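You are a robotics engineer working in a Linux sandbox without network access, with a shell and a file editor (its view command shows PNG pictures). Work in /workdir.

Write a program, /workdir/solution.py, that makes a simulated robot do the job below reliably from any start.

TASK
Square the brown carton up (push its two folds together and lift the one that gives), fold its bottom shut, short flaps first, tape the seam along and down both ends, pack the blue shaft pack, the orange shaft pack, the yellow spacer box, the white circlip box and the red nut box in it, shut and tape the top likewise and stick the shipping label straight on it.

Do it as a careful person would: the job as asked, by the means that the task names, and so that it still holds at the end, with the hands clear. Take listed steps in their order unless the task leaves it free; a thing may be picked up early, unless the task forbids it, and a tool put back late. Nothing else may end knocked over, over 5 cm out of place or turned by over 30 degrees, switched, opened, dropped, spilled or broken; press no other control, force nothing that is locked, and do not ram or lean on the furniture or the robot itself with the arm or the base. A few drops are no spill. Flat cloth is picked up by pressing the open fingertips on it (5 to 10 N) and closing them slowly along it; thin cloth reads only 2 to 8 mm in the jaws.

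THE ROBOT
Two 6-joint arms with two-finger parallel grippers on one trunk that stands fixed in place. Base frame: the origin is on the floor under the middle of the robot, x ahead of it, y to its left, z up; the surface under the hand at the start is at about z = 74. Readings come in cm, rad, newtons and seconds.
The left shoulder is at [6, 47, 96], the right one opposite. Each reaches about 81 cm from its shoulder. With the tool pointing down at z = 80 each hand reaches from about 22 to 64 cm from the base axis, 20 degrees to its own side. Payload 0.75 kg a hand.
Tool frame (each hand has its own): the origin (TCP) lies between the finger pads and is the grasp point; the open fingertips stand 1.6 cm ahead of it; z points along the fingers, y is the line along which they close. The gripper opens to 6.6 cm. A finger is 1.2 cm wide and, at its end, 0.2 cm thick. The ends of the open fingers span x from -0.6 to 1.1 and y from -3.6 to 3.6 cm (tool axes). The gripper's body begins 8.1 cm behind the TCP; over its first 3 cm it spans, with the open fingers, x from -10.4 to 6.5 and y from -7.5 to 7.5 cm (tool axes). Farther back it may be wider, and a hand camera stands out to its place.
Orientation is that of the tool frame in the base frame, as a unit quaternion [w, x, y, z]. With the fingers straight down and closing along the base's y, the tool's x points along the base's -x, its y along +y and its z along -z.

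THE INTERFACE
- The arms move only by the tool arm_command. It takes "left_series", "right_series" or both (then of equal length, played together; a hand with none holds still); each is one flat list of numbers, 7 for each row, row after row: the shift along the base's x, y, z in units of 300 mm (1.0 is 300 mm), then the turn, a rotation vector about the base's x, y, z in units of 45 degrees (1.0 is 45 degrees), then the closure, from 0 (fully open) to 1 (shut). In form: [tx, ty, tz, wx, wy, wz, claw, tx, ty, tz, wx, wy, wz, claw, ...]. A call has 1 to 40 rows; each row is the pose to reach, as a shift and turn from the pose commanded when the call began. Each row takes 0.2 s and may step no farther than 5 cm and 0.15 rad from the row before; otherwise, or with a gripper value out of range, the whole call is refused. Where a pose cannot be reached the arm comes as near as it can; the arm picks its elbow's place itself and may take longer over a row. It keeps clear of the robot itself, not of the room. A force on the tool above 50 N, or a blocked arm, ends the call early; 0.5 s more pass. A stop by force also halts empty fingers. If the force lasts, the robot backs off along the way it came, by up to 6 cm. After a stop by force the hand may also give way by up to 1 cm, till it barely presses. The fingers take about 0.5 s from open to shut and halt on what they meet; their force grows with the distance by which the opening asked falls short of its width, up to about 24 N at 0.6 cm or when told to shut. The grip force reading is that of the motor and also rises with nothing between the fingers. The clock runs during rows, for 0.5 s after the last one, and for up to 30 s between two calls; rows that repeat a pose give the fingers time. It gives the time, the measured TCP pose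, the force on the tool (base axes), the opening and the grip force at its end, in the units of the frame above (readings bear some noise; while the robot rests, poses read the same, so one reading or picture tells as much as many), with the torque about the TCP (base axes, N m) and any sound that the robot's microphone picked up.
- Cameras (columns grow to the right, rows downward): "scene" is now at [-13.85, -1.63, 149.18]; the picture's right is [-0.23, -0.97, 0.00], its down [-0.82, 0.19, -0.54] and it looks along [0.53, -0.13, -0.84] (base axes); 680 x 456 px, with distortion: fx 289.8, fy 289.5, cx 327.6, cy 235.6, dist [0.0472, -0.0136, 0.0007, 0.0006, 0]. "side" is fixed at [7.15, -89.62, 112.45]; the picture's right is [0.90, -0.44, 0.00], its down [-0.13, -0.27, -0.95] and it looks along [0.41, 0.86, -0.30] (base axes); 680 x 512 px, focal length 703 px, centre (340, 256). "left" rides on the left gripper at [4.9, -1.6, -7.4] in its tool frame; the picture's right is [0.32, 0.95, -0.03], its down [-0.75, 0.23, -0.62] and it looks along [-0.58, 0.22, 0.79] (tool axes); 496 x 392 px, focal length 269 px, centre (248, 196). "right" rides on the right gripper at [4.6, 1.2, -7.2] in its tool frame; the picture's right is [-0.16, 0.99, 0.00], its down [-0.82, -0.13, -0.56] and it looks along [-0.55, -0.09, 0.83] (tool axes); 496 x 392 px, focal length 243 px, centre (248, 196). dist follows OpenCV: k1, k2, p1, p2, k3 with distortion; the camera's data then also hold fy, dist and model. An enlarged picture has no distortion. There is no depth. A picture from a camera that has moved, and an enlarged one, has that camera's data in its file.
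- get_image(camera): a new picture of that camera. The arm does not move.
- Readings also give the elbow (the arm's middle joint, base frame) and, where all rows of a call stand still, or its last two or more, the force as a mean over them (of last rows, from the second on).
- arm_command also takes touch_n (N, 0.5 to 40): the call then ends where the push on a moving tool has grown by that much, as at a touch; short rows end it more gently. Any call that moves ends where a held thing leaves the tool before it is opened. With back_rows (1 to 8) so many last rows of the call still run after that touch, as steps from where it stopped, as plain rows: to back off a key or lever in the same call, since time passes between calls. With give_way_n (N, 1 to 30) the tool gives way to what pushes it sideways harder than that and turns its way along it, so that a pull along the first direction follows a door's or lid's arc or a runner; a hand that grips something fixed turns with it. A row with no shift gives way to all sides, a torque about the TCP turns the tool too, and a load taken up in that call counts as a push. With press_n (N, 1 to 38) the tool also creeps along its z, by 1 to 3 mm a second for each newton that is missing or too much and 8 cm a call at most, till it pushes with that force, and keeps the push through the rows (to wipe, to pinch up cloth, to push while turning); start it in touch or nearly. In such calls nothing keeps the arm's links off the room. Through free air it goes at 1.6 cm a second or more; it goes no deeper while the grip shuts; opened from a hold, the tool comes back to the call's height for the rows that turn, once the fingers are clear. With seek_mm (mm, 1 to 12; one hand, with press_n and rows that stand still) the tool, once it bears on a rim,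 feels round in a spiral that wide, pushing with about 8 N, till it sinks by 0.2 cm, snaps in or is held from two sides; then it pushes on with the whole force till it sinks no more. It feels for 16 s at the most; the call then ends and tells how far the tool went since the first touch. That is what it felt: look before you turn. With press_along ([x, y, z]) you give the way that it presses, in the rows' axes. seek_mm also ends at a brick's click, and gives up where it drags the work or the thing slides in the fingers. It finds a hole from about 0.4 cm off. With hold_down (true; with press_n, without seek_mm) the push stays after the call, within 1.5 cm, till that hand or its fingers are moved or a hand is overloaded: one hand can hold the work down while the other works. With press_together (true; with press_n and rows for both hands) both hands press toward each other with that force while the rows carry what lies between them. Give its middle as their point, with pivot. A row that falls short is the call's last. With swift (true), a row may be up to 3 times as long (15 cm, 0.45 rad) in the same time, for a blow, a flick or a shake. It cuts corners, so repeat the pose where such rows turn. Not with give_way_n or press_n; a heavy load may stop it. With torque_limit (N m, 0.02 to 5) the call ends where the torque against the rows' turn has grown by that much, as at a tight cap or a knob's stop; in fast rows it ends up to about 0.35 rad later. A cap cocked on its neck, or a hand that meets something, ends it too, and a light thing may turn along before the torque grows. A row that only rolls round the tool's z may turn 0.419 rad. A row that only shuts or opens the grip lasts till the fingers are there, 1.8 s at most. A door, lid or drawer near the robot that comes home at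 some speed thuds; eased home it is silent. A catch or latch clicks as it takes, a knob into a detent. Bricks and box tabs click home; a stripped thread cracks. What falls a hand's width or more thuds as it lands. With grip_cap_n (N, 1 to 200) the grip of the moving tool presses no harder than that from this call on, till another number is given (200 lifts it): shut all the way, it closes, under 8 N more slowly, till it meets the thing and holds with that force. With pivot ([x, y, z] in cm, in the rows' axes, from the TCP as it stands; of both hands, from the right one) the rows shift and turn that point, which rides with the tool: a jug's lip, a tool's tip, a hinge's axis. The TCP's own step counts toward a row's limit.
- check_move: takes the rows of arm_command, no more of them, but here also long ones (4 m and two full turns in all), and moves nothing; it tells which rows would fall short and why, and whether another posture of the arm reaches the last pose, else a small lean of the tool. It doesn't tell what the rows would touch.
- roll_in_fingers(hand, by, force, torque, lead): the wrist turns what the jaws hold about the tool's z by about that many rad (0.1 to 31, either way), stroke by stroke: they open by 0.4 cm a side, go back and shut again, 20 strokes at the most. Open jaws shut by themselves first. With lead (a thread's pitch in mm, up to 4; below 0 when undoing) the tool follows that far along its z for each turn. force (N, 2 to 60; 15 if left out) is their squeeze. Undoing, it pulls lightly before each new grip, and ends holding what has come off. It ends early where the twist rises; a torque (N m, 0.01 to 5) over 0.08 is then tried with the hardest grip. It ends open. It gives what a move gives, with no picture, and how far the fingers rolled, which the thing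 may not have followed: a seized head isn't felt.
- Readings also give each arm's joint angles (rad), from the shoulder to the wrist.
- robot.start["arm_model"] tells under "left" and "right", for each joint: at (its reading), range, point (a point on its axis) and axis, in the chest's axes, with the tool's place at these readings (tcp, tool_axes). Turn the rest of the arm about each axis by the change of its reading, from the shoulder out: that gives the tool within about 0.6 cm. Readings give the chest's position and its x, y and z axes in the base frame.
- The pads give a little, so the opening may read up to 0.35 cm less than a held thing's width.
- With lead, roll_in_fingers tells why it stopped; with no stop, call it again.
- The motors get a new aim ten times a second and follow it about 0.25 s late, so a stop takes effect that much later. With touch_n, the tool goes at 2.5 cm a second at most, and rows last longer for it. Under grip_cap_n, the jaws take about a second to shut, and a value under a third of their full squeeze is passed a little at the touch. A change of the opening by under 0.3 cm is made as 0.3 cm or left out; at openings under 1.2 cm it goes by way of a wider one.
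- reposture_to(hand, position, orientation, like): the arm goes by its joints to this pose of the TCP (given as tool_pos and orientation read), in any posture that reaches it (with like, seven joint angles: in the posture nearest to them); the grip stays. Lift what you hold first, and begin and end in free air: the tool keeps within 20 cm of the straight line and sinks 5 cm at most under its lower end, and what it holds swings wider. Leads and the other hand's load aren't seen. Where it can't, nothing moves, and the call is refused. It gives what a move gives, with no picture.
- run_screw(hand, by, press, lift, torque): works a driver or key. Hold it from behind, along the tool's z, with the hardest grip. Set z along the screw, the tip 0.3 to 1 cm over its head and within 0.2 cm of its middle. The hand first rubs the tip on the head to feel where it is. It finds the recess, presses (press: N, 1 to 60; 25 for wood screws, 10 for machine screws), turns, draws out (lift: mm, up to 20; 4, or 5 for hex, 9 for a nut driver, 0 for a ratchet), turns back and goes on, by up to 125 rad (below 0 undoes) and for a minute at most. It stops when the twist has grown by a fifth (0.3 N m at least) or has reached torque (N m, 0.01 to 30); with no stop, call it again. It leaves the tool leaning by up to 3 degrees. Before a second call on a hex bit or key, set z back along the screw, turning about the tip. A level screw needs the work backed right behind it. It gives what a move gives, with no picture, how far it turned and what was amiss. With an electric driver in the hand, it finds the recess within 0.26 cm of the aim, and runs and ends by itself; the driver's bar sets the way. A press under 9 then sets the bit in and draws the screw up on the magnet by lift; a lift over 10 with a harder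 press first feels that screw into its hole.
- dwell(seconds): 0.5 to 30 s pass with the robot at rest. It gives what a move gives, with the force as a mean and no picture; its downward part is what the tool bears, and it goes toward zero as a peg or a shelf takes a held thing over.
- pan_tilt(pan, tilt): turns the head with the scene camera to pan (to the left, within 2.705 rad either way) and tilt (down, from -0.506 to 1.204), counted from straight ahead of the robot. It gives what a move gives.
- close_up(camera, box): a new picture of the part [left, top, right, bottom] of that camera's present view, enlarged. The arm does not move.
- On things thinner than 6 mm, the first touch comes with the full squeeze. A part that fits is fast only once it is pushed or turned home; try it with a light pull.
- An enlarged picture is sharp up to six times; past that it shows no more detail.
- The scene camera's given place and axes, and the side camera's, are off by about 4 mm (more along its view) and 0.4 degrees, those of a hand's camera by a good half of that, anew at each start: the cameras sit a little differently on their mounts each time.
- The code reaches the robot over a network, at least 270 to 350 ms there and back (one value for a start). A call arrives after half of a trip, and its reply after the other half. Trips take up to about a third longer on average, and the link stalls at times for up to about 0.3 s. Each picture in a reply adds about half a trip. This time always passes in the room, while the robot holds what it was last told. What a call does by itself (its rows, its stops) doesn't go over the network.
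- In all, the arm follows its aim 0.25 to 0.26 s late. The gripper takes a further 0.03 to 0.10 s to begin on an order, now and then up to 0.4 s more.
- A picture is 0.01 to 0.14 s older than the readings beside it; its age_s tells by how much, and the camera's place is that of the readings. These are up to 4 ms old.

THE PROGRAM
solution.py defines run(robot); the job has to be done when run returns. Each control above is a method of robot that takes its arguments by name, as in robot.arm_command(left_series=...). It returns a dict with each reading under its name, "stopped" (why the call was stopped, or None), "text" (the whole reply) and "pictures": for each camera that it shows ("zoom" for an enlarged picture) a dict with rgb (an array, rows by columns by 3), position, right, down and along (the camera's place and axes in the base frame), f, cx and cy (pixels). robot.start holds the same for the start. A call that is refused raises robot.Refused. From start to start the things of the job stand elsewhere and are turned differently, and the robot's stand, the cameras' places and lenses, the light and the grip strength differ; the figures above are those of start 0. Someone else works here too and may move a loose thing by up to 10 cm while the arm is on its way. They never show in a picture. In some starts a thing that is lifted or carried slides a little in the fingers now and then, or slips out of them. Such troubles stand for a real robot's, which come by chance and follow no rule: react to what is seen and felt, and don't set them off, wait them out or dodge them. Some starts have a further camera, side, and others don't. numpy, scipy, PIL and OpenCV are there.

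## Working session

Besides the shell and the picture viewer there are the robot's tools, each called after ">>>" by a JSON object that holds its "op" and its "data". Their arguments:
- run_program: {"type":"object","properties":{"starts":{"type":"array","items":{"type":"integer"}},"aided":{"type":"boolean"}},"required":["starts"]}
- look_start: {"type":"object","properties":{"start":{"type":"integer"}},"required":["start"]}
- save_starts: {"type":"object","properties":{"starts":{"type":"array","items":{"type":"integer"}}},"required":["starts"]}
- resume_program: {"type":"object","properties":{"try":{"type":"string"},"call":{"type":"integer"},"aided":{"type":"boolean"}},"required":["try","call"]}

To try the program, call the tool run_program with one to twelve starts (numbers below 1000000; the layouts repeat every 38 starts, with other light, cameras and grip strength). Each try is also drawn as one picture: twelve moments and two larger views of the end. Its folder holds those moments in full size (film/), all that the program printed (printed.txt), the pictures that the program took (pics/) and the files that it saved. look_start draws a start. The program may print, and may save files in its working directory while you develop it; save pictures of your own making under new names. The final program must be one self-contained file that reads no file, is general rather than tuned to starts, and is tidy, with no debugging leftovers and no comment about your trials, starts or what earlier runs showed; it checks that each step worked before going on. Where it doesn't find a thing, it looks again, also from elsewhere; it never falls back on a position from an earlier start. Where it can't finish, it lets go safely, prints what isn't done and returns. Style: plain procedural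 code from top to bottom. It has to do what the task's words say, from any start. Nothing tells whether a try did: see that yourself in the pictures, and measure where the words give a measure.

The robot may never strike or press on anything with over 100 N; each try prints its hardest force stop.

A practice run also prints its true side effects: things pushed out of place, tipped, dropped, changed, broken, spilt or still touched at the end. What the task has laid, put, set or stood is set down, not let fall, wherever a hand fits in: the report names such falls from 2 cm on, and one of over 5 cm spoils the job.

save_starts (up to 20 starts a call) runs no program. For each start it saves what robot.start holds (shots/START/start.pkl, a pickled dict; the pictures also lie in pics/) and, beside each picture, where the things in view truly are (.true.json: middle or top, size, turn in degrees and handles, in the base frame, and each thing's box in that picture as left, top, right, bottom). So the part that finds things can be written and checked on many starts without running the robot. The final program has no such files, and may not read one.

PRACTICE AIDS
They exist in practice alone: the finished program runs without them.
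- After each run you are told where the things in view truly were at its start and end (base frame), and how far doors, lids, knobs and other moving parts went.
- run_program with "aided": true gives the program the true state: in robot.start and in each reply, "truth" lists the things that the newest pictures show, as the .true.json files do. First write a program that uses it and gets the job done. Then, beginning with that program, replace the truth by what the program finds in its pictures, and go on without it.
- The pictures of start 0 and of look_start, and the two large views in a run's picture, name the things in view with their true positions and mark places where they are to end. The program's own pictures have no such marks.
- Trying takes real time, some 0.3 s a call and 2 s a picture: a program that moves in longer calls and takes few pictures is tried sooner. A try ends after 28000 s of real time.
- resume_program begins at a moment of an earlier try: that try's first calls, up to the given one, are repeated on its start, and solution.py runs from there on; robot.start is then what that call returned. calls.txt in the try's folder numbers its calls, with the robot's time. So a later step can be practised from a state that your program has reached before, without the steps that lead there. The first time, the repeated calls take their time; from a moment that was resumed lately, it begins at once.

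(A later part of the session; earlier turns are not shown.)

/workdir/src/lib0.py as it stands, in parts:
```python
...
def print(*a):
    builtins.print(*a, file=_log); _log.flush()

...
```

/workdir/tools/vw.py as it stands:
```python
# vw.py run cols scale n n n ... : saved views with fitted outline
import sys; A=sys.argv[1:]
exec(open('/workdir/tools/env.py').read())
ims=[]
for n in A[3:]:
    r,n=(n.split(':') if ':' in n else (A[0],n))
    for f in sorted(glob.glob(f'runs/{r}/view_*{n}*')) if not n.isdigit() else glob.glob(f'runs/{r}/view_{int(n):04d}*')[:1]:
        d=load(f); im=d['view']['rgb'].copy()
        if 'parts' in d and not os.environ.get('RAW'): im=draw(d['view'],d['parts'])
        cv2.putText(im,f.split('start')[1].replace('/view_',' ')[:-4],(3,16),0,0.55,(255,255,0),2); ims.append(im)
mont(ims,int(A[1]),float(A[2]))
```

```bash
cd /workdir && awk '$1>=370 && $1<=672' runs/111_start52/log.txt | grep -vE "carton fit| carton \(|spotted|search|lifted|CKPT trouble" | cut -c1-250; python3 tools/vw.py 111_start52 5 0.6 inside
```

```text
370 end grip l p [59.02 18.73 73.89] dp [0.18 0.04 0.05] dR [ 0.1 -0.5 -0.2] F [-5.3  2.1  4.7] w 3.11
372 drawn l p [50.69 31.72 74.84] dp [-0.09 -0.19 -0.22] dR [ 0.1  0.2 -0.3] F [12.7 -7.3 -8.4] w 2.92
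375 expected [54.5  21.74 74.48] -69.06
376 plan blue shaft pack (left (0 8 13) (0 2.50 -4.50) 8)
382 grip blue shaft pack l p [54.91 21.6  73.98] dp [ 0.18  0.   -0.03] dR [-0.1 -0.2  0.3] F [-9.5  4.8  3.4] w 3.11
383 trial l p [54.33 21.93 74.42] dp [-0.4   0.33 -1.59] dR [0.7 1.4 0.5] F [ 12.7  -7.1 -18. ] w 2.96
383 strength 0.54 5.50
384 TROUBLE the blue shaft pack is too heavy at this reach (pack:2513 take:1785)
401 aside white circlip box left (0 0 0) [39.31 38.82 75.  ] [33. 38. 75.] 120.00
407 grip white circlip box l p [39.14 38.71 74.05] dp [-0.19  0.02 -0.16] dR [-0.1  0.2 -0.2] F [0.1 1.  3.9] w 5.14
408 trial l p [38.89 38.71 75.92] dp [-0.44  0.01 -0.29] dR [ 0.1  0.7 -0.2] F [ 0.9 -0.6 -9.2] w 5.14
408 strength 62.83 1.50
416 draw blue shaft pack left -10.82 ppp (0 12 0)
422 end grip l p [51.67 31.15 73.72] dp [ 0.06 -0.08 -0.04] dR [-0.1 -0.1  0. ] F [-12.7   4.9   3.5] w 2.92
424 drawn l p [48.28 39.59 74.52] dp [-0.2  -0.08 -0.45] dR [-0.2  0.2 -0.1] F [ 13.   -2.5 -10.7] w 2.92
427 expected [52.15 29.74 74.48] -69.69
428 plan blue shaft pack (left (0 8 7) (0 2.50 -4.50) 8)
434 grip blue shaft pack l p [52.12 29.36 73.95] dp [ 0.13 -0.21  0.07] dR [-0.2 -0.4  0.2] F [-12.3   6.5   5.3] w 3.07
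435 trial l p [51.79 29.33 75.57] dp [-0.19 -0.23 -0.3 ] dR [-0.1  0.5 -0.3] F [  2.9  -2.  -14.9] w 2.92
435 strength 6.72 6.38
438 in hand blue shaft pack [-0.23  0.18 -0.14  7.93 -0.86  0.13] 1.00 0.68 (off [-0.03 -0.02 -0.18])
441 down l p [37.51 -0.67 75.18] dp [-0.25  0.11 -0.45] dR [ 0.3  0.  -0.2] F [ 1.4 -3.4 -1.3] w 2.96
442 inside ((blue [-0.11  2.14 -2.83] -92.00 11))
446 inside ((blue [-0.11  2.34 -3.13] -92.00 0))
447 CKPT packing the orange shaft pack t 1002.50 cpu 71.05
452 draw orange shaft pack right -10.82 LLLLLL (180 24 -25)
458 end grip r p [ 64.   -10.92  74.51] dp [0.1  0.12 0.08] dR [ 0.1 -0.1 -0.1] F [2.9 0.  5.4] w 3.63
460 drawn r p [ 47.37 -20.35  75.63] dp [-0.07  0.15 -0.02] dR [-0.2 -0.6  1. ] F [10.8  5.6 -8.2] w 2.92
463 expected [ 56.26 -27.1   74.48] -35.69
464 plan orange shaft pack (right (0 16 13) (0 -2.50 -4.50) 16)
471 grip orange shaft pack r p [ 57.42 -26.33  74.18] dp [ 0.27 -0.07  0.09] dR [-0.2 -0.4  0.4] F [-8.6 -3.1  5.9] w 3.03
472 trial r p [ 57.31 -26.34  75.86] dp [ 0.16 -0.08 -0.23] dR [ 0.   0.1 -0.5] F [  9.7   4.2 -14.8] w 2.92
472 strength 1.77 5.50
474 ! (stopped in row 5 (right hand): the arm was blocked; the commanded pose is now the measured one)
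475 TROUBLE stopped in row 5 (right hand): the arm was blocked; the commanded pose is now the measured one (pack:2518 travel:586 travel_to_posture:578 follow:373 go_on_after:402)
493 plan orange shaft pack (right (0 16 13) (0 -2.50 -4.50) 16)
499 grip orange shaft pack r p [ 57.52 -26.3   74.18] dp [ 0.3  -0.12  0.09] dR [-0.1 -0.3 -0.2] F [-9.3 -4.2  7.2] w 3.0
500 trial r p [ 57.5  -26.37  75.98] dp [ 0.29 -0.19 -0.11] dR [ 0.1 -0.1 -0.5] F [ 12.6   5.6 -14.5] w 2.92
500 strength 1.52 5.50
502 ! (stopped in row 3 (right hand): the arm was blocked; the commanded pose is now the measured one)
503 TROUBLE stopped in row 3 (right hand): the arm was blocked; the commanded pose is now the measured one (pack:2518 travel:586 travel_to_posture:578 follow:373 go_on_after:402)
506 ! (stopped in row 5 (right hand): the arm was blocked; the commanded pose is now the measured one)
523 plan orange shaft pack (right (0 16 13) (0 -2.50 -4.50) 16)
529 grip orange shaft pack r p [ 57.31 -26.11  74.11] dp [ 0.12 -0.15  0.03] dR [-0.1 -0.3 -0.1] F [-11.7  -4.9   5. ] w 3.0
530 trial r p [ 56.8  -26.28  74.33] dp [-0.39 -0.31 -1.76] dR [-0.5  1.4 -0.2] F [ 16.7   7.6 -18.8] w 2.92
530 strength 1.80 5.50
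531 TROUBLE the orange shaft pack is too heavy at this reach (pack:2513 take:1785)
548 draw orange shaft pack right -10.82 pLp (180 36 -9)
554 end grip r p [ 48.05 -19.3   74.13] dp [-0.06 -0.07 -0.05] dR [ 0.2  0.  -0.2] F [-3.9 -3.2  6.2] w 3.0
556 drawn r p [ 41.27 -18.97  75.14] dp [-0.02 -0.13 -0.29] dR [-0.1  0.1 -0.1] F [13.1  3.9 -9.5] w 2.92
559 expected [ 51.21 -24.28  74.48] -28.15
560 plan orange shaft pack (right (0 16 0) (0 -2.50 -4.50) 16)
565 not confirmed orange shaft pack right [0. 0. 0. 0.] 0.00 0.00
565 NEAR orange shaft pack
570 grip orange shaft pack r p [ 51.68 -24.59  73.95] dp [0.25 0.05 0.15] dR [ 0.1 -0.4  0.1] F [-7.2 -4.1  3.4] w 2.92
571 trial r p [ 51.54 -24.56  75.83] dp [0.11 0.07 0.03] dR [ 0.2  0.  -0.1] F [  6.8   3.6 -14.8] w 2.92
571 strength 0.59 6.56
574 in hand orange shaft pack [ 0.11  0.19  0.4  -0.86 -0.5   0.05] 1.00 0.85 (off [-0.05  0.26  0.01])
577 down r p [32.5   0.21 75.1 ] dp [-0.14 -0.16  0.02] dR [-0.2  0.1 -0. ] F [-1.8 -5.6  2.8] w 2.92
578 inside ((blue [-0.12  2.53 -3.13] -92.00 0) (orange [ 0.13 -2.56 -2.83] 88.00 12))
582 inside ((blue [-0.12  2.63 -3.13] -92.00 0) (orange [ 0.13 -2.66 -3.13] 88.00 0))
583 CKPT packing the yellow spacer box t 1252.50 cpu 76.96
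585 plan yellow spacer box (left (0 32 0) (8.80 0 -1.70) 32)
592 grip yellow spacer box l p [42.67 27.91 74.26] dp [ 0.15 -0.19  0.06] dR [-0.1 -0.3 -0.2] F [-4.3  2.   6.8] w 5.14
593 trial l p [42.16 28.25 75.69] dp [-0.35  0.15 -0.52] dR [ 0.6  0.8 -0.3] F [  7.9  -4.4 -13.3] w 5.14
593 strength 58.40 2.30
596 in hand yellow spacer box [  0.6   -0.22  -1.48  -0.11 -50.78   0.36] 1.00 0.77 (off [ 0.14 -0.29  0.07])
599 down l p [35.34 -9.99 82.05] dp [ 0.24 -0.5   1.19] dR [-1.4 -0.5  0.3] F [ 1.8 -4.6  7.9] w 5.18
600 inside ((blue [-0.12  2.61 -3.13] -92.00 0) (orange [ 0.13 -2.68 -3.13] 88.00 0) (yellow [9.35 0.48 2.47] -91.00 47))
604 inside ((blue [-0.12  2.61 -3.13] -92.00 0) (orange [ 0.13 -2.68 -3.13] 88.00 0) (yellow [9.35 0.48 2.47] -91.00 47))
605 CKPT packing the white circlip box t 1301.30 cpu 78.18
607 plan white circlip box (left (0 -8 0) (-8.20 0 -1.70) -8)
613 grip white circlip box l p [32.64 37.95 74.09] dp [-0.07  0.06 -0.12] dR [ 0.1  0.1 -0. ] F [ 3.2 -2.2  4.1] w 5.14
614 trial l p [32.4  38.05 75.99] dp [-0.32  0.15 -0.23] dR [ 0.2  0.6 -0.1] F [ 2.8 -1.3 -8.7] w 5.14
614 strength 71.22 1.50
617 in hand white circlip box [-0.06  0.01  0.04 -0.29 -0.23  0.04] 1.00 0.52 (off [ 0.06 -0.04 -0.15])
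620 down l p [35.32  8.29 78.13] dp [-0.05 -0.03 -0.02] dR [ 0.1  0.1 -0.4] F [ 1.5 -3.   2.2] w 5.14
621 inside ((blue [-0.11  2.6  -3.13] -92.00 0) (orange [ 0.15 -2.7  -3.13] 88.00 0) (yellow [9.36 0.47 2.47] -91.00 47) (white [-8.23 -0.04  0.57] 88.00 0))
625 inside ((blue [-0.11  2.6  -3.13] -92.00 0) (orange [ 0.15 -2.7  -3.13] 88.00 0) (yellow [9.36 0.47 2.47] -91.00 47) (white [-8.23 -0.14  0.27] 88.00 0))
626 CKPT packing the red nut box t 1346.70 cpu 80.35
628 plan red nut box (left (0 8 0) (0.30 0 -1.70) 8)
634 grip red nut box l p [28.94 29.37 74.25] dp [ 0.16 -0.22  0.03] dR [-0.3 -0.4 -0. ] F [-4.3  4.1  5.5] w 5.14
635 trial l p [28.66 29.65 75.95] dp [-0.12  0.07 -0.27] dR [ 0.5  0.3 -0.2] F [ -1.3   1.6 -12.4] w 5.14
635 strength 74.78 2.10
638 in hand red nut box [ 0.    0.04 -0.06 -0.36 -1.83  0.08] 1.00 0.62 (off [ 0.05  0.02 -0.14])
641 down l p [34.83 -0.72 78.1 ] dp [-0.23  0.13 -0.32] dR [ 0.2  0.4 -0.2] F [ 1.6 -3.2  0.7] w 5.14
642 inside ((blue [-0.12  2.61 -3.13] -92.00 0) (orange [ 0.13 -2.69 -3.13] 88.00 0) (yellow [9.35 0.48 2.47] -91.00 47) (white [-8.24 -0.12  0.27] 88.00 0) (red [ 0.07 -0.29  0.47] 88.00 1))
646 inside ((blue [-0.12  2.61 -3.13] -92.00 0) (orange [ 0.13 -2.69 -3.13] 88.00 0) (yellow [9.35 0.48 2.47] -92.00 46) (white [-8.24 -0.12  0.27] 88.00 0) (red [ 0.07 -0.29  0.27] 88.00 0))
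647 CKPT bringing it back to the taping place t 1390.70 cpu 81.40
647 roomiest left 2.96 (-5 10)
647 roomiest right 9.50 (-5 10)
652 pinch l p [35.5  14.5  87.96] dp [-0.05  0.05 -0.15] dR [ 0.   0.1 -0.2] F [0.9 0.4 3.1] w 0.26
652 pinch r p [ 34.54 -14.56  87.97] dp [-0.19  0.07 -0.14] dR [ 0.2  0.4 -0.1] F [1.8 1.6 6. ] w 0.26
654 carried l p [28.41 -5.35 88.07] dp [-0.24  0.1  -0.53] dR [ 0.6  0.2 -0.6] F [ -7.1  18.5 -12.6] w 0.22
654 carried r p [ 46.01 -28.43  88.17] dp [-0.35  0.11 -0.44] dR [-0.1  0.8  0.2] F [-13.2  -2.4 -13.6] w 0.26
659 CKPT shutting and taping its top t 1416.80 cpu 82.27
672 ! (stopped in row 6 (left hand): the arm was blocked (hand on something outside); the commanded pose is now the measured one)
672 TROUBLE stopped in row 6 (left hand): the arm was blocked (hand on something outside); the commanded pose is now the measured one (seal:2050 fold_shut:1692 draw_long_flaps_over:1644 along:1470 move:505 follow:373 go_on_after:402)
```

View /workdir/v/a.png

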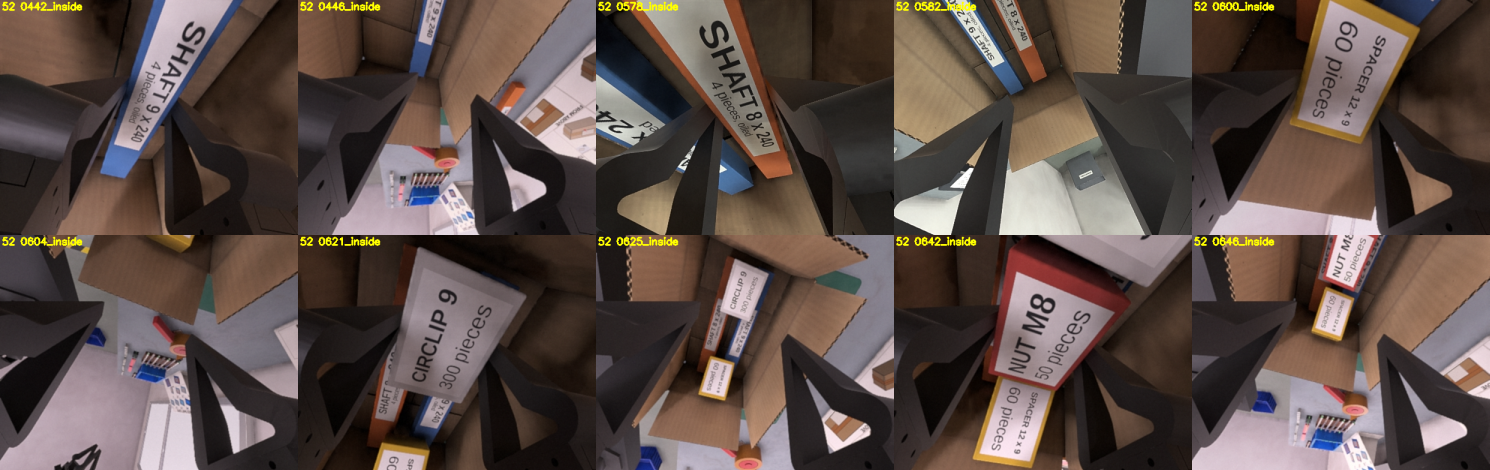

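```bash
cd /workdir && ls; grep -n "SQUEEZES =" prog_*/i_take.py | cut -c1-160; grep -rlE "crush|dent|spoil" --include=*.txt --include=*.md --include=*.py . | head; python3 - <<'E'
import glob,re
out=[]
for f in sorted(glob.glob('/workdir/runs/*/log.txt')):
    if int(f.split('/')[-2][:3])<95: continue
    plan=None
    for l in open(f):
        m=re.match(r'\d+ plan (\w+) \w+ (box|pack) \(\w+ \((.*?)\)',l)
        if m: plan=m.groups()
        m=re.match(r'\d+ trial .* F \[(.*?)\]',l)
        if m: F=m.group(1).split()[2]
        m=re.match(r'\d+ in hand \w+ \w+ (box|pack) \[(.*?)\] (\S+) (\S+)',l)
        if m: out.append((m.group(1),abs(float(m.group(2).split()[4])),f.split('/')[-2],plan,F,m.group(3)))
import numpy as np
for k in ('box','pack'):
    o=sorted([x for x in out if x[0]==k],key=lambda x:-x[1]); print(k,len(o),np.percentile([x[1] for x in o],[50,75,90]))
    for x in o[:12]: print('  ',x[1:])
E
```

```text
exp
pics
prog
prog_095
prog_096
prog_097
prog_105
prog_109
prog_110
prog_111
runs
shots
solution.py
src
st
start0
tools
v
prog_095/i_take.py:5:SQUEEZES = {**dict.fromkeys(PACKS, 20), **dict.fromkeys(BOXES, 12), GUN: 200}
prog_096/i_take.py:7:SQUEEZES = {**dict.fromkeys(PACKS, 20), **dict.fromkeys(BOXES, 12), GUN: 200}
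prog_097/i_take.py:7:SQUEEZES = {**dict.fromkeys(PACKS, 20), **dict.fromkeys(BOXES, 12), GUN: 200}
prog_105/i_take.py:7:SQUEEZES = {**dict.fromkeys(PACKS, 20), **dict.fromkeys(BOXES, 12), GUN: 200}
prog_109/i_take.py:7:SQUEEZES = {**dict.fromkeys(PACKS, 20), **dict.fromkeys(BOXES, 7), GUN: 200}
prog_110/i_take.py:7:SQUEEZES = {**dict.fromkeys(PACKS, 20), **dict.fromkeys(BOXES, 7), GUN: 200}
prog_111/i_take.py:7:SQUEEZES = {**dict.fromkeys(PACKS, 20), **dict.fromkeys(BOXES, 7), GUN: 200}
box 160 [0.53  1.    1.876]
   (50.78, '111_start52', ('yellow', 'box', '0 32 0'), '-13.3', '1.00')
   (24.67, '109_start22', ('yellow', 'box', '0 32 0'), '-10.5', '0.99')
   (24.15, '109_start22', ('red', 'box', '0 32 -7'), '-10.7', '1.00')
   (5.49, '109_start18', ('yellow', 'box', '180 24 7'), '-11.2', '0.99')
   (4.39, '105_start4', ('white', 'box', '0 32 0'), '-5.9', '0.82')
   (4.05, '096_start36', ('yellow', 'box', '0 -8 0'), '-7.9', '1.00')
   (3.95, '111_start51', ('red', 'box', '0 8 0'), '-11.2', '0.24')
   (3.49, '109_start4', ('white', 'box', '0 24 0'), '-6.7', '0.99')
   (2.83, '110_start32', ('white', 'box', '180 -8 0'), '-7.2', '1.00')
   (2.74, '111_start66', ('yellow', 'box', '180 32 0'), '-9.8', '1.00')
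   (2.68, '096_start19', ('white', 'box', '180 24 -13'), '-5.2', '0.78')
   (2.4, '111_start51', ('yellow', 'box', '0 24 0'), '-8.6', '0.98')
pack 116 [0.41   0.8325 1.18  ]
   (1.78, '110_start26', ('orange', 'pack', '0 16 -13'), '-7.9', '1.00')
   (1.73, '105_start26', ('blue', 'pack', '180 8 -13'), '-7.9', '1.00')
   (1.71, '110_start44', ('orange', 'pack', '0 8 -13'), '-9.7', '0.99')
   (1.48, '097_start20', ('blue', 'pack', '0 16 13'), '-11.5', '1.00')
   (1.39, '110_start26', ('blue', 'pack', '180 8 -13'), '-8.7', '1.00')
   (1.39, '111_start24', ('blue', 'pack', '180 8 -13'), '-13.8', '1.00')
   (1.31, '110_start25', ('orange', 'pack', '0 0 0'), '-8.9', '1.00')
   (1.27, '096_start20', ('blue', 'pack', '0 8 13'), '-10.6', '0.99')
   (1.25, '097_start28', ('blue', 'pack', '0 24 -7'), '-12.8', '1.00')
   (1.24, '109_start29', ('orange', 'pack', '180 16 -13'), '-8.6', '0.99')
   (1.23, '111_start51', ('blue', 'pack', '180 16 13'), '-13.9', '1.00')
   (1.2, '097_start26', ('blue', 'pack', '0 32 13'), '-8.6', '1.00')
```

```bash
cd /workdir && wc -l prog/*.py && cat prog/d_things.py
```

```text
   610 prog/a_core.py
    54 prog/b_look.py
   122 prog/c_outline.py
   199 prog/d_things.py
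    93 prog/dev.py
   191 prog/e_calibrate.py
   229 prog/f_square.py
   139 prog/g_carry.py
   141 prog/h_shut.py
   148 prog/i_take.py
   203 prog/j_tape.py
    48 prog/k_flip.py
   425 prog/l_pack.py
   108 prog/m_label.py
    65 prog/n_run.py
  2775 total
# ------------------------------------------------------------------ finding the things

PACKS = ("blue shaft pack", "orange shaft pack")
BOXES = ("yellow spacer box", "white circlip box", "red nut box")
CARTON, GUN, LABEL = "brown carton", "red tape gun", "white shipping label"
HALF_SIZES = {**dict.fromkeys(PACKS, (12.3, 1.5, 1.4)), **dict.fromkeys(BOXES, (3.72, 2.5, 1.87)),
              CARTON: (21.5, 13.1, 0.77), GUN: (15.35, 6.25, 2.9), LABEL: (5.7, 3.8, 0.01)}
FEEDER_HEIGHT = 7.5
WORK_AREA = (np.array([49.0, -14.0, 78.0]), np.eye(3), np.array([30.0, 72.0, 9.0]))
HALF_LENGTH, HALF_WIDTH, BOARD, FLAP = 13.5, 8.0, 0.4, 8.0   # the carton's inside, its board and its flaps
HINGE_HEIGHTS = (5.1, 4.7, 5.1, 4.7)                         # above the walls' middle: near, right, far and left flap
OPEN, SHUT = (0, 0, 0, 0), (90, 90, 90, 90)                  # the angles of these flaps
SPREAD, HALF_OPEN = (-15, -15, -15, -15), (34, 86, 34, 86)
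MAT = 0.2
GUN_HUB = np.array([3.55, 1.0, 0.0])


def carton_blocks(middle, axes, upper, lower, corner_angle=90.0):
    """Each wall with its upper and its lower flap; upper and lower give the flaps' angles."""
    slant, blocks = heading(corner_angle), []
    for k, (along, hinge) in enumerate(zip((X, slant, -X, -slant), HINGE_HEIGHTS)):
        half, out = (HALF_LENGTH, HALF_WIDTH)[k % 2], np.array([along[1], -along[0], 0])
        centre = (-HALF_WIDTH * slant, HALF_LENGTH * X, HALF_WIDTH * slant, -HALF_LENGTH * X)[k] + BOARD / 2 * out
        blocks.append((centre, [along, out, Z], [half, BOARD / 2, hinge]))
        for up, angle in ((Z, upper[k]), (-Z, lower[k])):
            c, s = cos_sin(angle)
            blocks.append((centre + hinge * up + (FLAP / 2 - 0.1) * (c * up - s * out), [along, c * out + s * up, c * up - s * out],
                           [half - 0.3, BOARD / 2, FLAP / 2 + 0.1]))
    return [(middle + axes @ centre, axes @ np.transpose(rows), np.array(half)) for centre, rows, half in blocks]


def as_parts(blocks):
    return [corners_of(*block) for block in blocks]


def gun_blocks(middle, axes):
    """The tape gun's handle, head and roll. Its x points to its head."""
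    blocks = [([-8.85, -1.7, 0], 0, [6.45, 1.2, 1.7]), ([12, -3.6, 0], 0, [3.7, 2.8, 2.9])]
    blocks += [(GUN_HUB, yaw, [5.4, 2.2, 2.9]) for yaw in (0, 45, 90, 135)]
    return [(middle + axes @ centre, axes @ turn(Z, yaw), np.array(half)) for centre, yaw, half in blocks]


def gun_parts(middle, axes):
    """The tape gun's red parts: its handle and the hub of its roll."""
    rim = np.array([heading(angle) for angle in range(0, 360, 20)])
    handle = [[x, -1.7 + i * y, j * z] for x in (-15.3, -2.4) for y, z in ((1.05, 1.3), (0.6, 1.75)) for i in (-1, 1) for j in (-1, 1)]
    return [middle + np.array(part) @ axes.T for part in (handle, GUN_HUB + 2.45 * Z + 3.75 * rim)]


def as_block(name, numbers):
    """Middle, axes and half sizes of a thing on the table, from its x, y, yaw, scale and extra height."""
    x, y, yaw, scale, lift = numbers
    half = scale * np.array(HALF_SIZES[name])
    return np.array([x, y, world["table"] + lift + (FEEDER_HEIGHT if name == LABEL else half[2])]), turn(Z, yaw), half


def looks_of(name, block):
    """The shapes that a thing's colour may take. Of a white box, any side may be as dark as the table."""
    middle, axes, _ = block
    corners = corners_of(*block)
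    if name == CARTON:
        return [as_parts(carton_blocks(middle, axes @ turn(X, 90), OPEN, OPEN, 2.0))]
    if name == GUN:
        return [gun_parts(middle, axes)]
    if name == "white circlip box":
        return [[corners[[1, 3, 5, 7] + feet]] for feet in ([0, 2, 4, 6], [], [0, 2], [0, 4])]
    return [[corners]]


def sightings(name, view):
    """Fits of a thing to each patch of its colour in the work area: (merit, agreement, share seen, numbers)."""
    hidden = hidden_part(view, as_parts(solids.get(CARTON, []) if name != CARTON else []))
    spread = np.array([3, 3, 30, 0.03 if name in BOXES else 1e-4, 1e-4 if world["table felt"] else 1.0])
    anchor = np.vstack(looks_of(name, as_block(name, [0, 0, 0, 1, 0]))[0][:1 if name == GUN else None]).mean(0)
    others = [block for other in PACKS + BOXES + (LABEL,) if other != name for block in solids.get(other, [])]
    for mask in colour_masks(view, name.split()[0]):
        edges = edge_pixels(mask, hidden)
        for contour in cv2.findContours(mask, cv2.RETR_EXTERNAL, cv2.CHAIN_APPROX_SIMPLE)[0]:
            if cv2.contourArea(contour) < 100:
                continue
            spot = point_at(view, np.array(cv2.minAreaRect(contour)[0]), anchor[2])
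            area = cv2.contourArea(cv2.convexHull(contour)) / pixels_per_cm(view, spot) ** 2
            sight = spot + np.outer([0, 1.5, 3], unit(camera_pose(view)[0] - spot))
            if not 5 < area < 12 * np.prod(HALF_SIZES[name][:2]) or gap_to(spot, [WORK_AREA]) > 0 or gap_to(sight, others).min() < 0.3:
                continue
            guesses = [[*(spot - turn(Z, yaw) @ anchor)[:2], yaw, 1, 0] for yaw in range(-180, 180, 12)]
            if name in things and gap_to(spot, [things[name]]) < 1:
                guesses.append([*things[name][0][:2], yaw_of(things[name][1][:, 0]), 1, 0])
            for k in range(len(looks_of(name, as_block(name, guesses[0])))):
                numbers, agreement, seen = fit_outline(view, edges, hidden, lambda n: looks_of(name, as_block(name, n))[k], guesses, spread)
                if abs(numbers[3] - 1) < 0.125:
                    yield agreement ** 2 * seen * area ** 0.15, agreement, seen, numbers


def note_place(name, block):
    """Notes where a thing is. With the label go the space under its free end, the feeder and its peeling bar."""
    things[name] = middle, axes, half = block
    solids[name] = gun_blocks(middle, axes) if name == GUN else [block]
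    if name == LABEL:
        parts = [(-1.4 * Z, half + 1.4 * Z), ([3, 0, -FEEDER_HEIGHT / 2], [5.5, 5.9, FEEDER_HEIGHT / 2]), ([-2.5, 0, -1], [1, 5.2, 1])]
        solids[name] = [(middle + axes @ centre, axes, np.array(size)) for centre, size in parts]


def outline_of(block):
    middle, axes, half = block
    return middle + np.array([[x, y, 0] for x in np.linspace(-1, 1, 2 + int(half[0])) for y in (-1, 0, 1)]) * half @ axes.T


def gap_to_others(name, block):
    return gap_to(outline_of(block), all_but(name)).min()


def spotted(name, view, least_seen):
    """Looks for a thing in one view and, if enough of its outline shows, notes where it is."""
    fits = [fit for fit in sightings(name, view) if fit[1] > 0.7 and fit[2] > least_seen]
    dev_view("spot_" + name.split()[0] + name.split()[-1], view)  # dev
    if not fits:
        note("not spotted", name, view["camera"])  # dev
        return False
    numbers = max(fits, key=lambda fit: fit[0])[3]
    if name != GUN and heading(numbers[2]) @ (X if name == LABEL else -Y) < 0:
        numbers[2] += 180
    note_place(name, as_block(name, numbers))
    dev_spotted(name, view, max(fits, key=lambda fit: fit[0])[1:])  # dev
    return True


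def confirmed(name, view):
    """Whether a view shows a thing about where it is thought to be. If so, its place is corrected."""
    middle, axes, half = things[name]

    def block(numbers):
        return middle + axes @ numbers[:3], axes @ turn(Z, numbers[3]), half

    hidden = hidden_part(view, as_parts(solids[CARTON]) if name != CARTON else ())
    end_on = name in PACKS and view["camera"] in HANDS   # such a view tells little about the place along the pack
    guesses, spread = [[way, 0, 0, 0] for way in ((0,) if end_on else (0, 3, -3, 6, -6, 9, -9))], [0.06 if end_on else 0.7, 0.7, 0.03, 4]
    numbers, agreement, seen = max((best_fit(view, name.split()[0], hidden, lambda n: looks_of(name, block(n))[k], guesses, spread)
                                    for k in range(len(looks_of(name, things[name])))), key=lambda fit: fit[1])
    dev_view("conf_" + name.split()[0] + name.split()[-1], view, parts=looks_of(name, block(numbers))[0])  # dev
    if agreement < 0.7 or seen < 0.3 or length(numbers[:2]) > 1.8 or abs(numbers[3]) > 10:
        note("not confirmed", name, view["camera"], numbers, agreement, seen)  # dev
        return False
    note_place(name, block(numbers * [1, 1, 0, 1]))
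    dev_spotted(name, view, (agreement, seen))  # dev
    return True


def look_around(pan=-0.15):
    """Turns the head to the work area and gives views of its left, middle and right part."""
    ask("pan_tilt", pan=pan, tilt=0.85)
    look("scene")
    middle, axes, half = WORK_AREA
    return [look_closely(corners_of(middle + y * Y, axes, [half[0] - 4, half[1] - 42, 0]), 0) for y in (0, 40, -40)]


def searched_out(name, views):
    """Looks closely at the likeliest patches in wide views until one of them is the thing."""
    fits = sorted((fit for view in views for fit in sightings(name, view)), key=lambda fit: -fit[0])
    tried = []
    for block in (as_block(name, fit[3]) for fit in fits):
        if len(tried) < 4 and all(length(block[0] - place) > 6 for place in tried):
            tried.append(block[0])
            if spotted(name, look_closely(corners_of(*block), 5), 0.6):
                return True
    return False


def peek(hand, target):
    """Brings a hand's camera above a point and gives its view, or None where the arm cannot get there."""
    away = unit((target - shoulder(hand)) * FLAT)
    for back, height, angle in itertools.product((4, 10, 16), (20, 27), (-15, 0, 15)):
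        pose = (target - back * away + height * Z, tool(lean(away, angle), x=-away), FULL_OPENING)
        if room_along(hand, [pose]) > 3:
            travel(hand, [pose])
            return look(hand)
    return None


def find(name):
    """Finds a thing on the table, where it was last seen or elsewhere, and gives its middle, axes and half sizes."""
    if name in things:
        view = look_closely(corners_of(*things[name]), 5)
        if spotted(name, view, 0.6) or confirmed(name, view):
            return things[name]
    free_hands = [hand for hand in HANDS if not arms[hand]["holds"]]
    spots = [things[name][0]] if name in things else []
    for pan in (-0.15, 0.1):
        for spot in spots:
            hand = min(free_hands, key=lambda hand: length(spot - shoulder(hand)))
            view = peek(hand, spot)
            if view and spotted(name, view, 0.5):
                return things[name]
        for hand in free_hands:
            park(hand)
        if searched_out(name, look_around(pan)):
            return things[name]
        spots = [np.array([x, y, world["table"]]) for y in (35, 8, -18, -45) for x in (32, 60)]
    raise Trouble(f"the {name} is not to be found")
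```

```bash
cd /workdir && cat prog/i_take.py
```

```text
# ------------------------------------------------------------------ taking things and setting them down

GUN_GRIP, GUN_ROLLER, GUN_HANDLE = np.array([-3.3, -1.7, -1.4]), np.array([14.5, -5.15, 0.0]), 2.4
GUN_SLANT = 38   # leaning so, the fingers lie along enough of the handle to hold it against the roller's push
GUN_SLANTS, GUN_SWIVELS = range(GUN_SLANT, -15, -6), (0, 7, -7)
LIKELY_WEIGHTS = {**dict.fromkeys(PACKS, 5.5), **dict(zip(BOXES, (2.3, 1.5, 2.1))), GUN: 3.5, LABEL: 0.0}
SQUEEZES = {**dict.fromkeys(PACKS, 20), **dict.fromkeys(BOXES, 7), GUN: 200}


def check_unmoved(hand, name):
    """Looks at a thing from the hand that is about to take it. Where two sightings differ by little, their mean is taken."""
    before = things[name][0]
    if not (confirmed(name, look(hand)) or confirmed(name, look_closely(corners_of(*things[name]), 5))):
        raise Trouble(f"the {name} was moved")
    middle, axes, half = things[name]
    if length(middle - before) < 0.9:
        note_place(name, ((middle + before) / 2, axes, half))


def come_around(hand, name, route):
    """Takes a hand through the first two poses of route() to a thing, and watches on the way that this stays where it is."""
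    travel(hand, route())
    for last in (False, True):
        check_unmoved(hand, name)
        move(**{hand: route()[1:2]})
        as_seen = things[name]
        if last or confirmed(name, look(hand)):
            return note_place(name, as_seen)
        note("NEAR", name)  # dev
        move(**{hand: route()[:1]})


def gripped(hand, name):
    width = GUN_HANDLE if name == GUN else 2 * things[name][2][1]
    return -1.0 < reading(hand, "width") - width < 1.4


def balls_of(blocks):
    """Rows of x, y, z and radius of balls that fill the blocks."""
    return np.array([[*(middle + way * axes[:, 0]), length(half[1:])] for middle, axes, half in blocks
                     for way in np.linspace(-1, 1, int(half[0] / half[1]) + 1) * (half[0] - half[1])])


def note_grip(hand, name, frame):
    """Notes that a hand holds a thing whose middle and axes are now as the frame gives them."""
    (tip, fingers), (middle, axes) = pose_now(hand), frame[:2]
    balls = balls_of(gun_blocks(middle, axes) if name == GUN else [(middle, axes, things[name][2])])
    balls[:, :3] = (balls[:, :3] - tip) @ fingers
    arms[hand].update({"holds": name, "grip": ((tip - middle) @ axes, axes.T @ fingers), "load": balls, "weight": world["weights"][name],
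                       "weight point": (middle - tip) @ fingers, "working point": (middle + axes @ GUN_ROLLER * (name == GUN) - tip) @ fingers})
    solids.pop(name, None)


def close_on(hand, name):
    """Shuts the jaws on a thing, which squares itself up between them."""
    if pose_now(hand)[0][2] > pose_sent(hand)[0][2] + 0.8:
        raise Trouble(f"the fingers do not get round the {name}")
    set_jaws(0, [hand], SQUEEZES[name])
    show("grip " + name, [hand])  # dev
    if not gripped(hand, name):
        raise Trouble(f"the {name} is not in the jaws")
    (tip, fingers), (middle, axes, _) = pose_now(hand), things[name]
    squared = matrix_of(np.cross(axes[:, 1], fingers[:, 1]) * np.sign(axes[:, 1] @ fingers[:, 1])) @ axes
    offset = (tip - middle) @ axes * [1, 0, 1] + GUN_GRIP * Y * (name == GUN)
    note_grip(hand, name, (tip - squared @ offset, squared))
    things[name], arms[hand]["first grip"] = lying_under(name, carried_frame(hand)), arms[hand]["grip"]


def grasp(hand, name, route):
    """Grips a thing. route() gives the poses that lead to the grip, from where the thing was last seen."""
    come_around(hand, name, lambda: route() + [(route()[-1][0] + 5 * Z, *route()[-1][1:])])
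    move(step=0.7, hold=1, **{hand: route()[2:]})
    close_on(hand, name)


def take(hand, name, route):
    """Grips a thing and lifts it."""
    grasp(hand, name, route)
    move(step=0.5, hold=2, **{hand: [shifted(hand, 2 * Z)]})
    show("trial", [hand]); note("strength", strength_to_spare(hand, *pose_now(hand), arms[hand]["weight"]), arms[hand]["weight"])  # dev
    if pose_now(hand)[0][2] < pose_sent(hand)[0][2] - 1.2:
        world["weights"][name] += 0.8 + np.clip(strength_to_spare(hand, *pose_now(hand), arms[hand]["weight"]) / 7, 0, 0.8 if name in PACKS else 2)
        move(step=0.5, **{hand: [shifted(hand, -2 * Z)]})
        raise Trouble(f"the {name} is too heavy at this reach")
    move(step=0.8, **{hand: [shifted(hand, (8 if name == GUN else 3) * Z)]})
    show("lifted", [hand])  # dev
    if not gripped(hand, name):
        raise Trouble(f"the {name} has slipped out")


def holding_at(hand, frame):
    """The pose that brings what a hand holds to this middle and these axes."""
    return in_frame(frame, *arms[hand]["grip"], arms[hand]["opening"])


def carried_frame(hand):
    (tip, fingers), (offset, grip) = pose_now(hand), arms[hand]["grip"]
    return tip - fingers @ grip.T @ offset, fingers @ grip.T


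def lying_under(name, frame):
    """A thing as it would lie on the table right under this middle and these axes."""
    return frame[0] * FLAT + things[name][0][2] * Z, turn(Z, yaw_of(frame[1][:, 0])), things[name][2]


def see_in_hand(hand):
    """Corrects the noted grip by a picture, since a thing may slide or swing between the pads."""
    name, (middle, axes), grip = arms[hand]["holds"], carried_frame(hand), arms[hand]["grip"][0]
    if not gripped(hand, name):
        raise Trouble(f"the {name} has slipped out")

    def block(numbers):
        turned = axes @ matrix_of(np.radians(numbers[3:]))
        return middle + axes @ (grip + numbers[:3]) - turned @ grip, turned, things[name][2]

    def shape(numbers):
        return looks_of(name, block(numbers))[0]

    guesses = [np.array([0, 0, 0, 0, swing, 0]) for swing in (0, 6, -6, 12, -12, 18, -18, 25, -25, 33, -33)]
    view = look_closely(np.vstack(shape(guesses[0])), 5)
    hidden = hidden_part(view, as_parts(solids[CARTON]) if middle[2] < things[CARTON][0][2] + 5 else ())
    numbers, agreement, seen = best_fit(view, name.split()[0], hidden, shape, guesses, [0.5, 0.1, 0.4, 2, 8, 4 if name == GUN else 0.5])
    dev_view("held", view, parts=shape(numbers)); note("in hand", name, numbers, agreement, seen, dev_off(name, block(numbers)))  # dev
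    if agreement > 0.65 and seen > 0.25:
        note_grip(hand, name, block(numbers))


def put_down(hand, block):
    """Sets what a hand holds on the table, to lie like this block. The table rights a gun that has tilted in the jaws."""
    if arms[hand]["holds"] == GUN:
        arms[hand]["grip"] = arms[hand]["first grip"]
    route = [holding_at(hand, (block[0] + up * Z, block[1])) for up in (10 if arms[hand]["holds"] == GUN else 5, 3, 0)]
    travel(hand, route)
    move(step=1, **{hand: route[1:2]})
    move(step=0.5, hold=1, **{hand: route[2:]})
    leave(hand, block)


def leave(hand, block):
    note_place(arms[hand]["holds"], block)
    release(hand, FULL_OPENING)
    withdraw(hand, 7)


def release(hand, opening):
    let_go_of_load(hand)
    move(hold=1, **{hand: [pose_sent(hand)]})
    set_jaws(opening, [hand])
```

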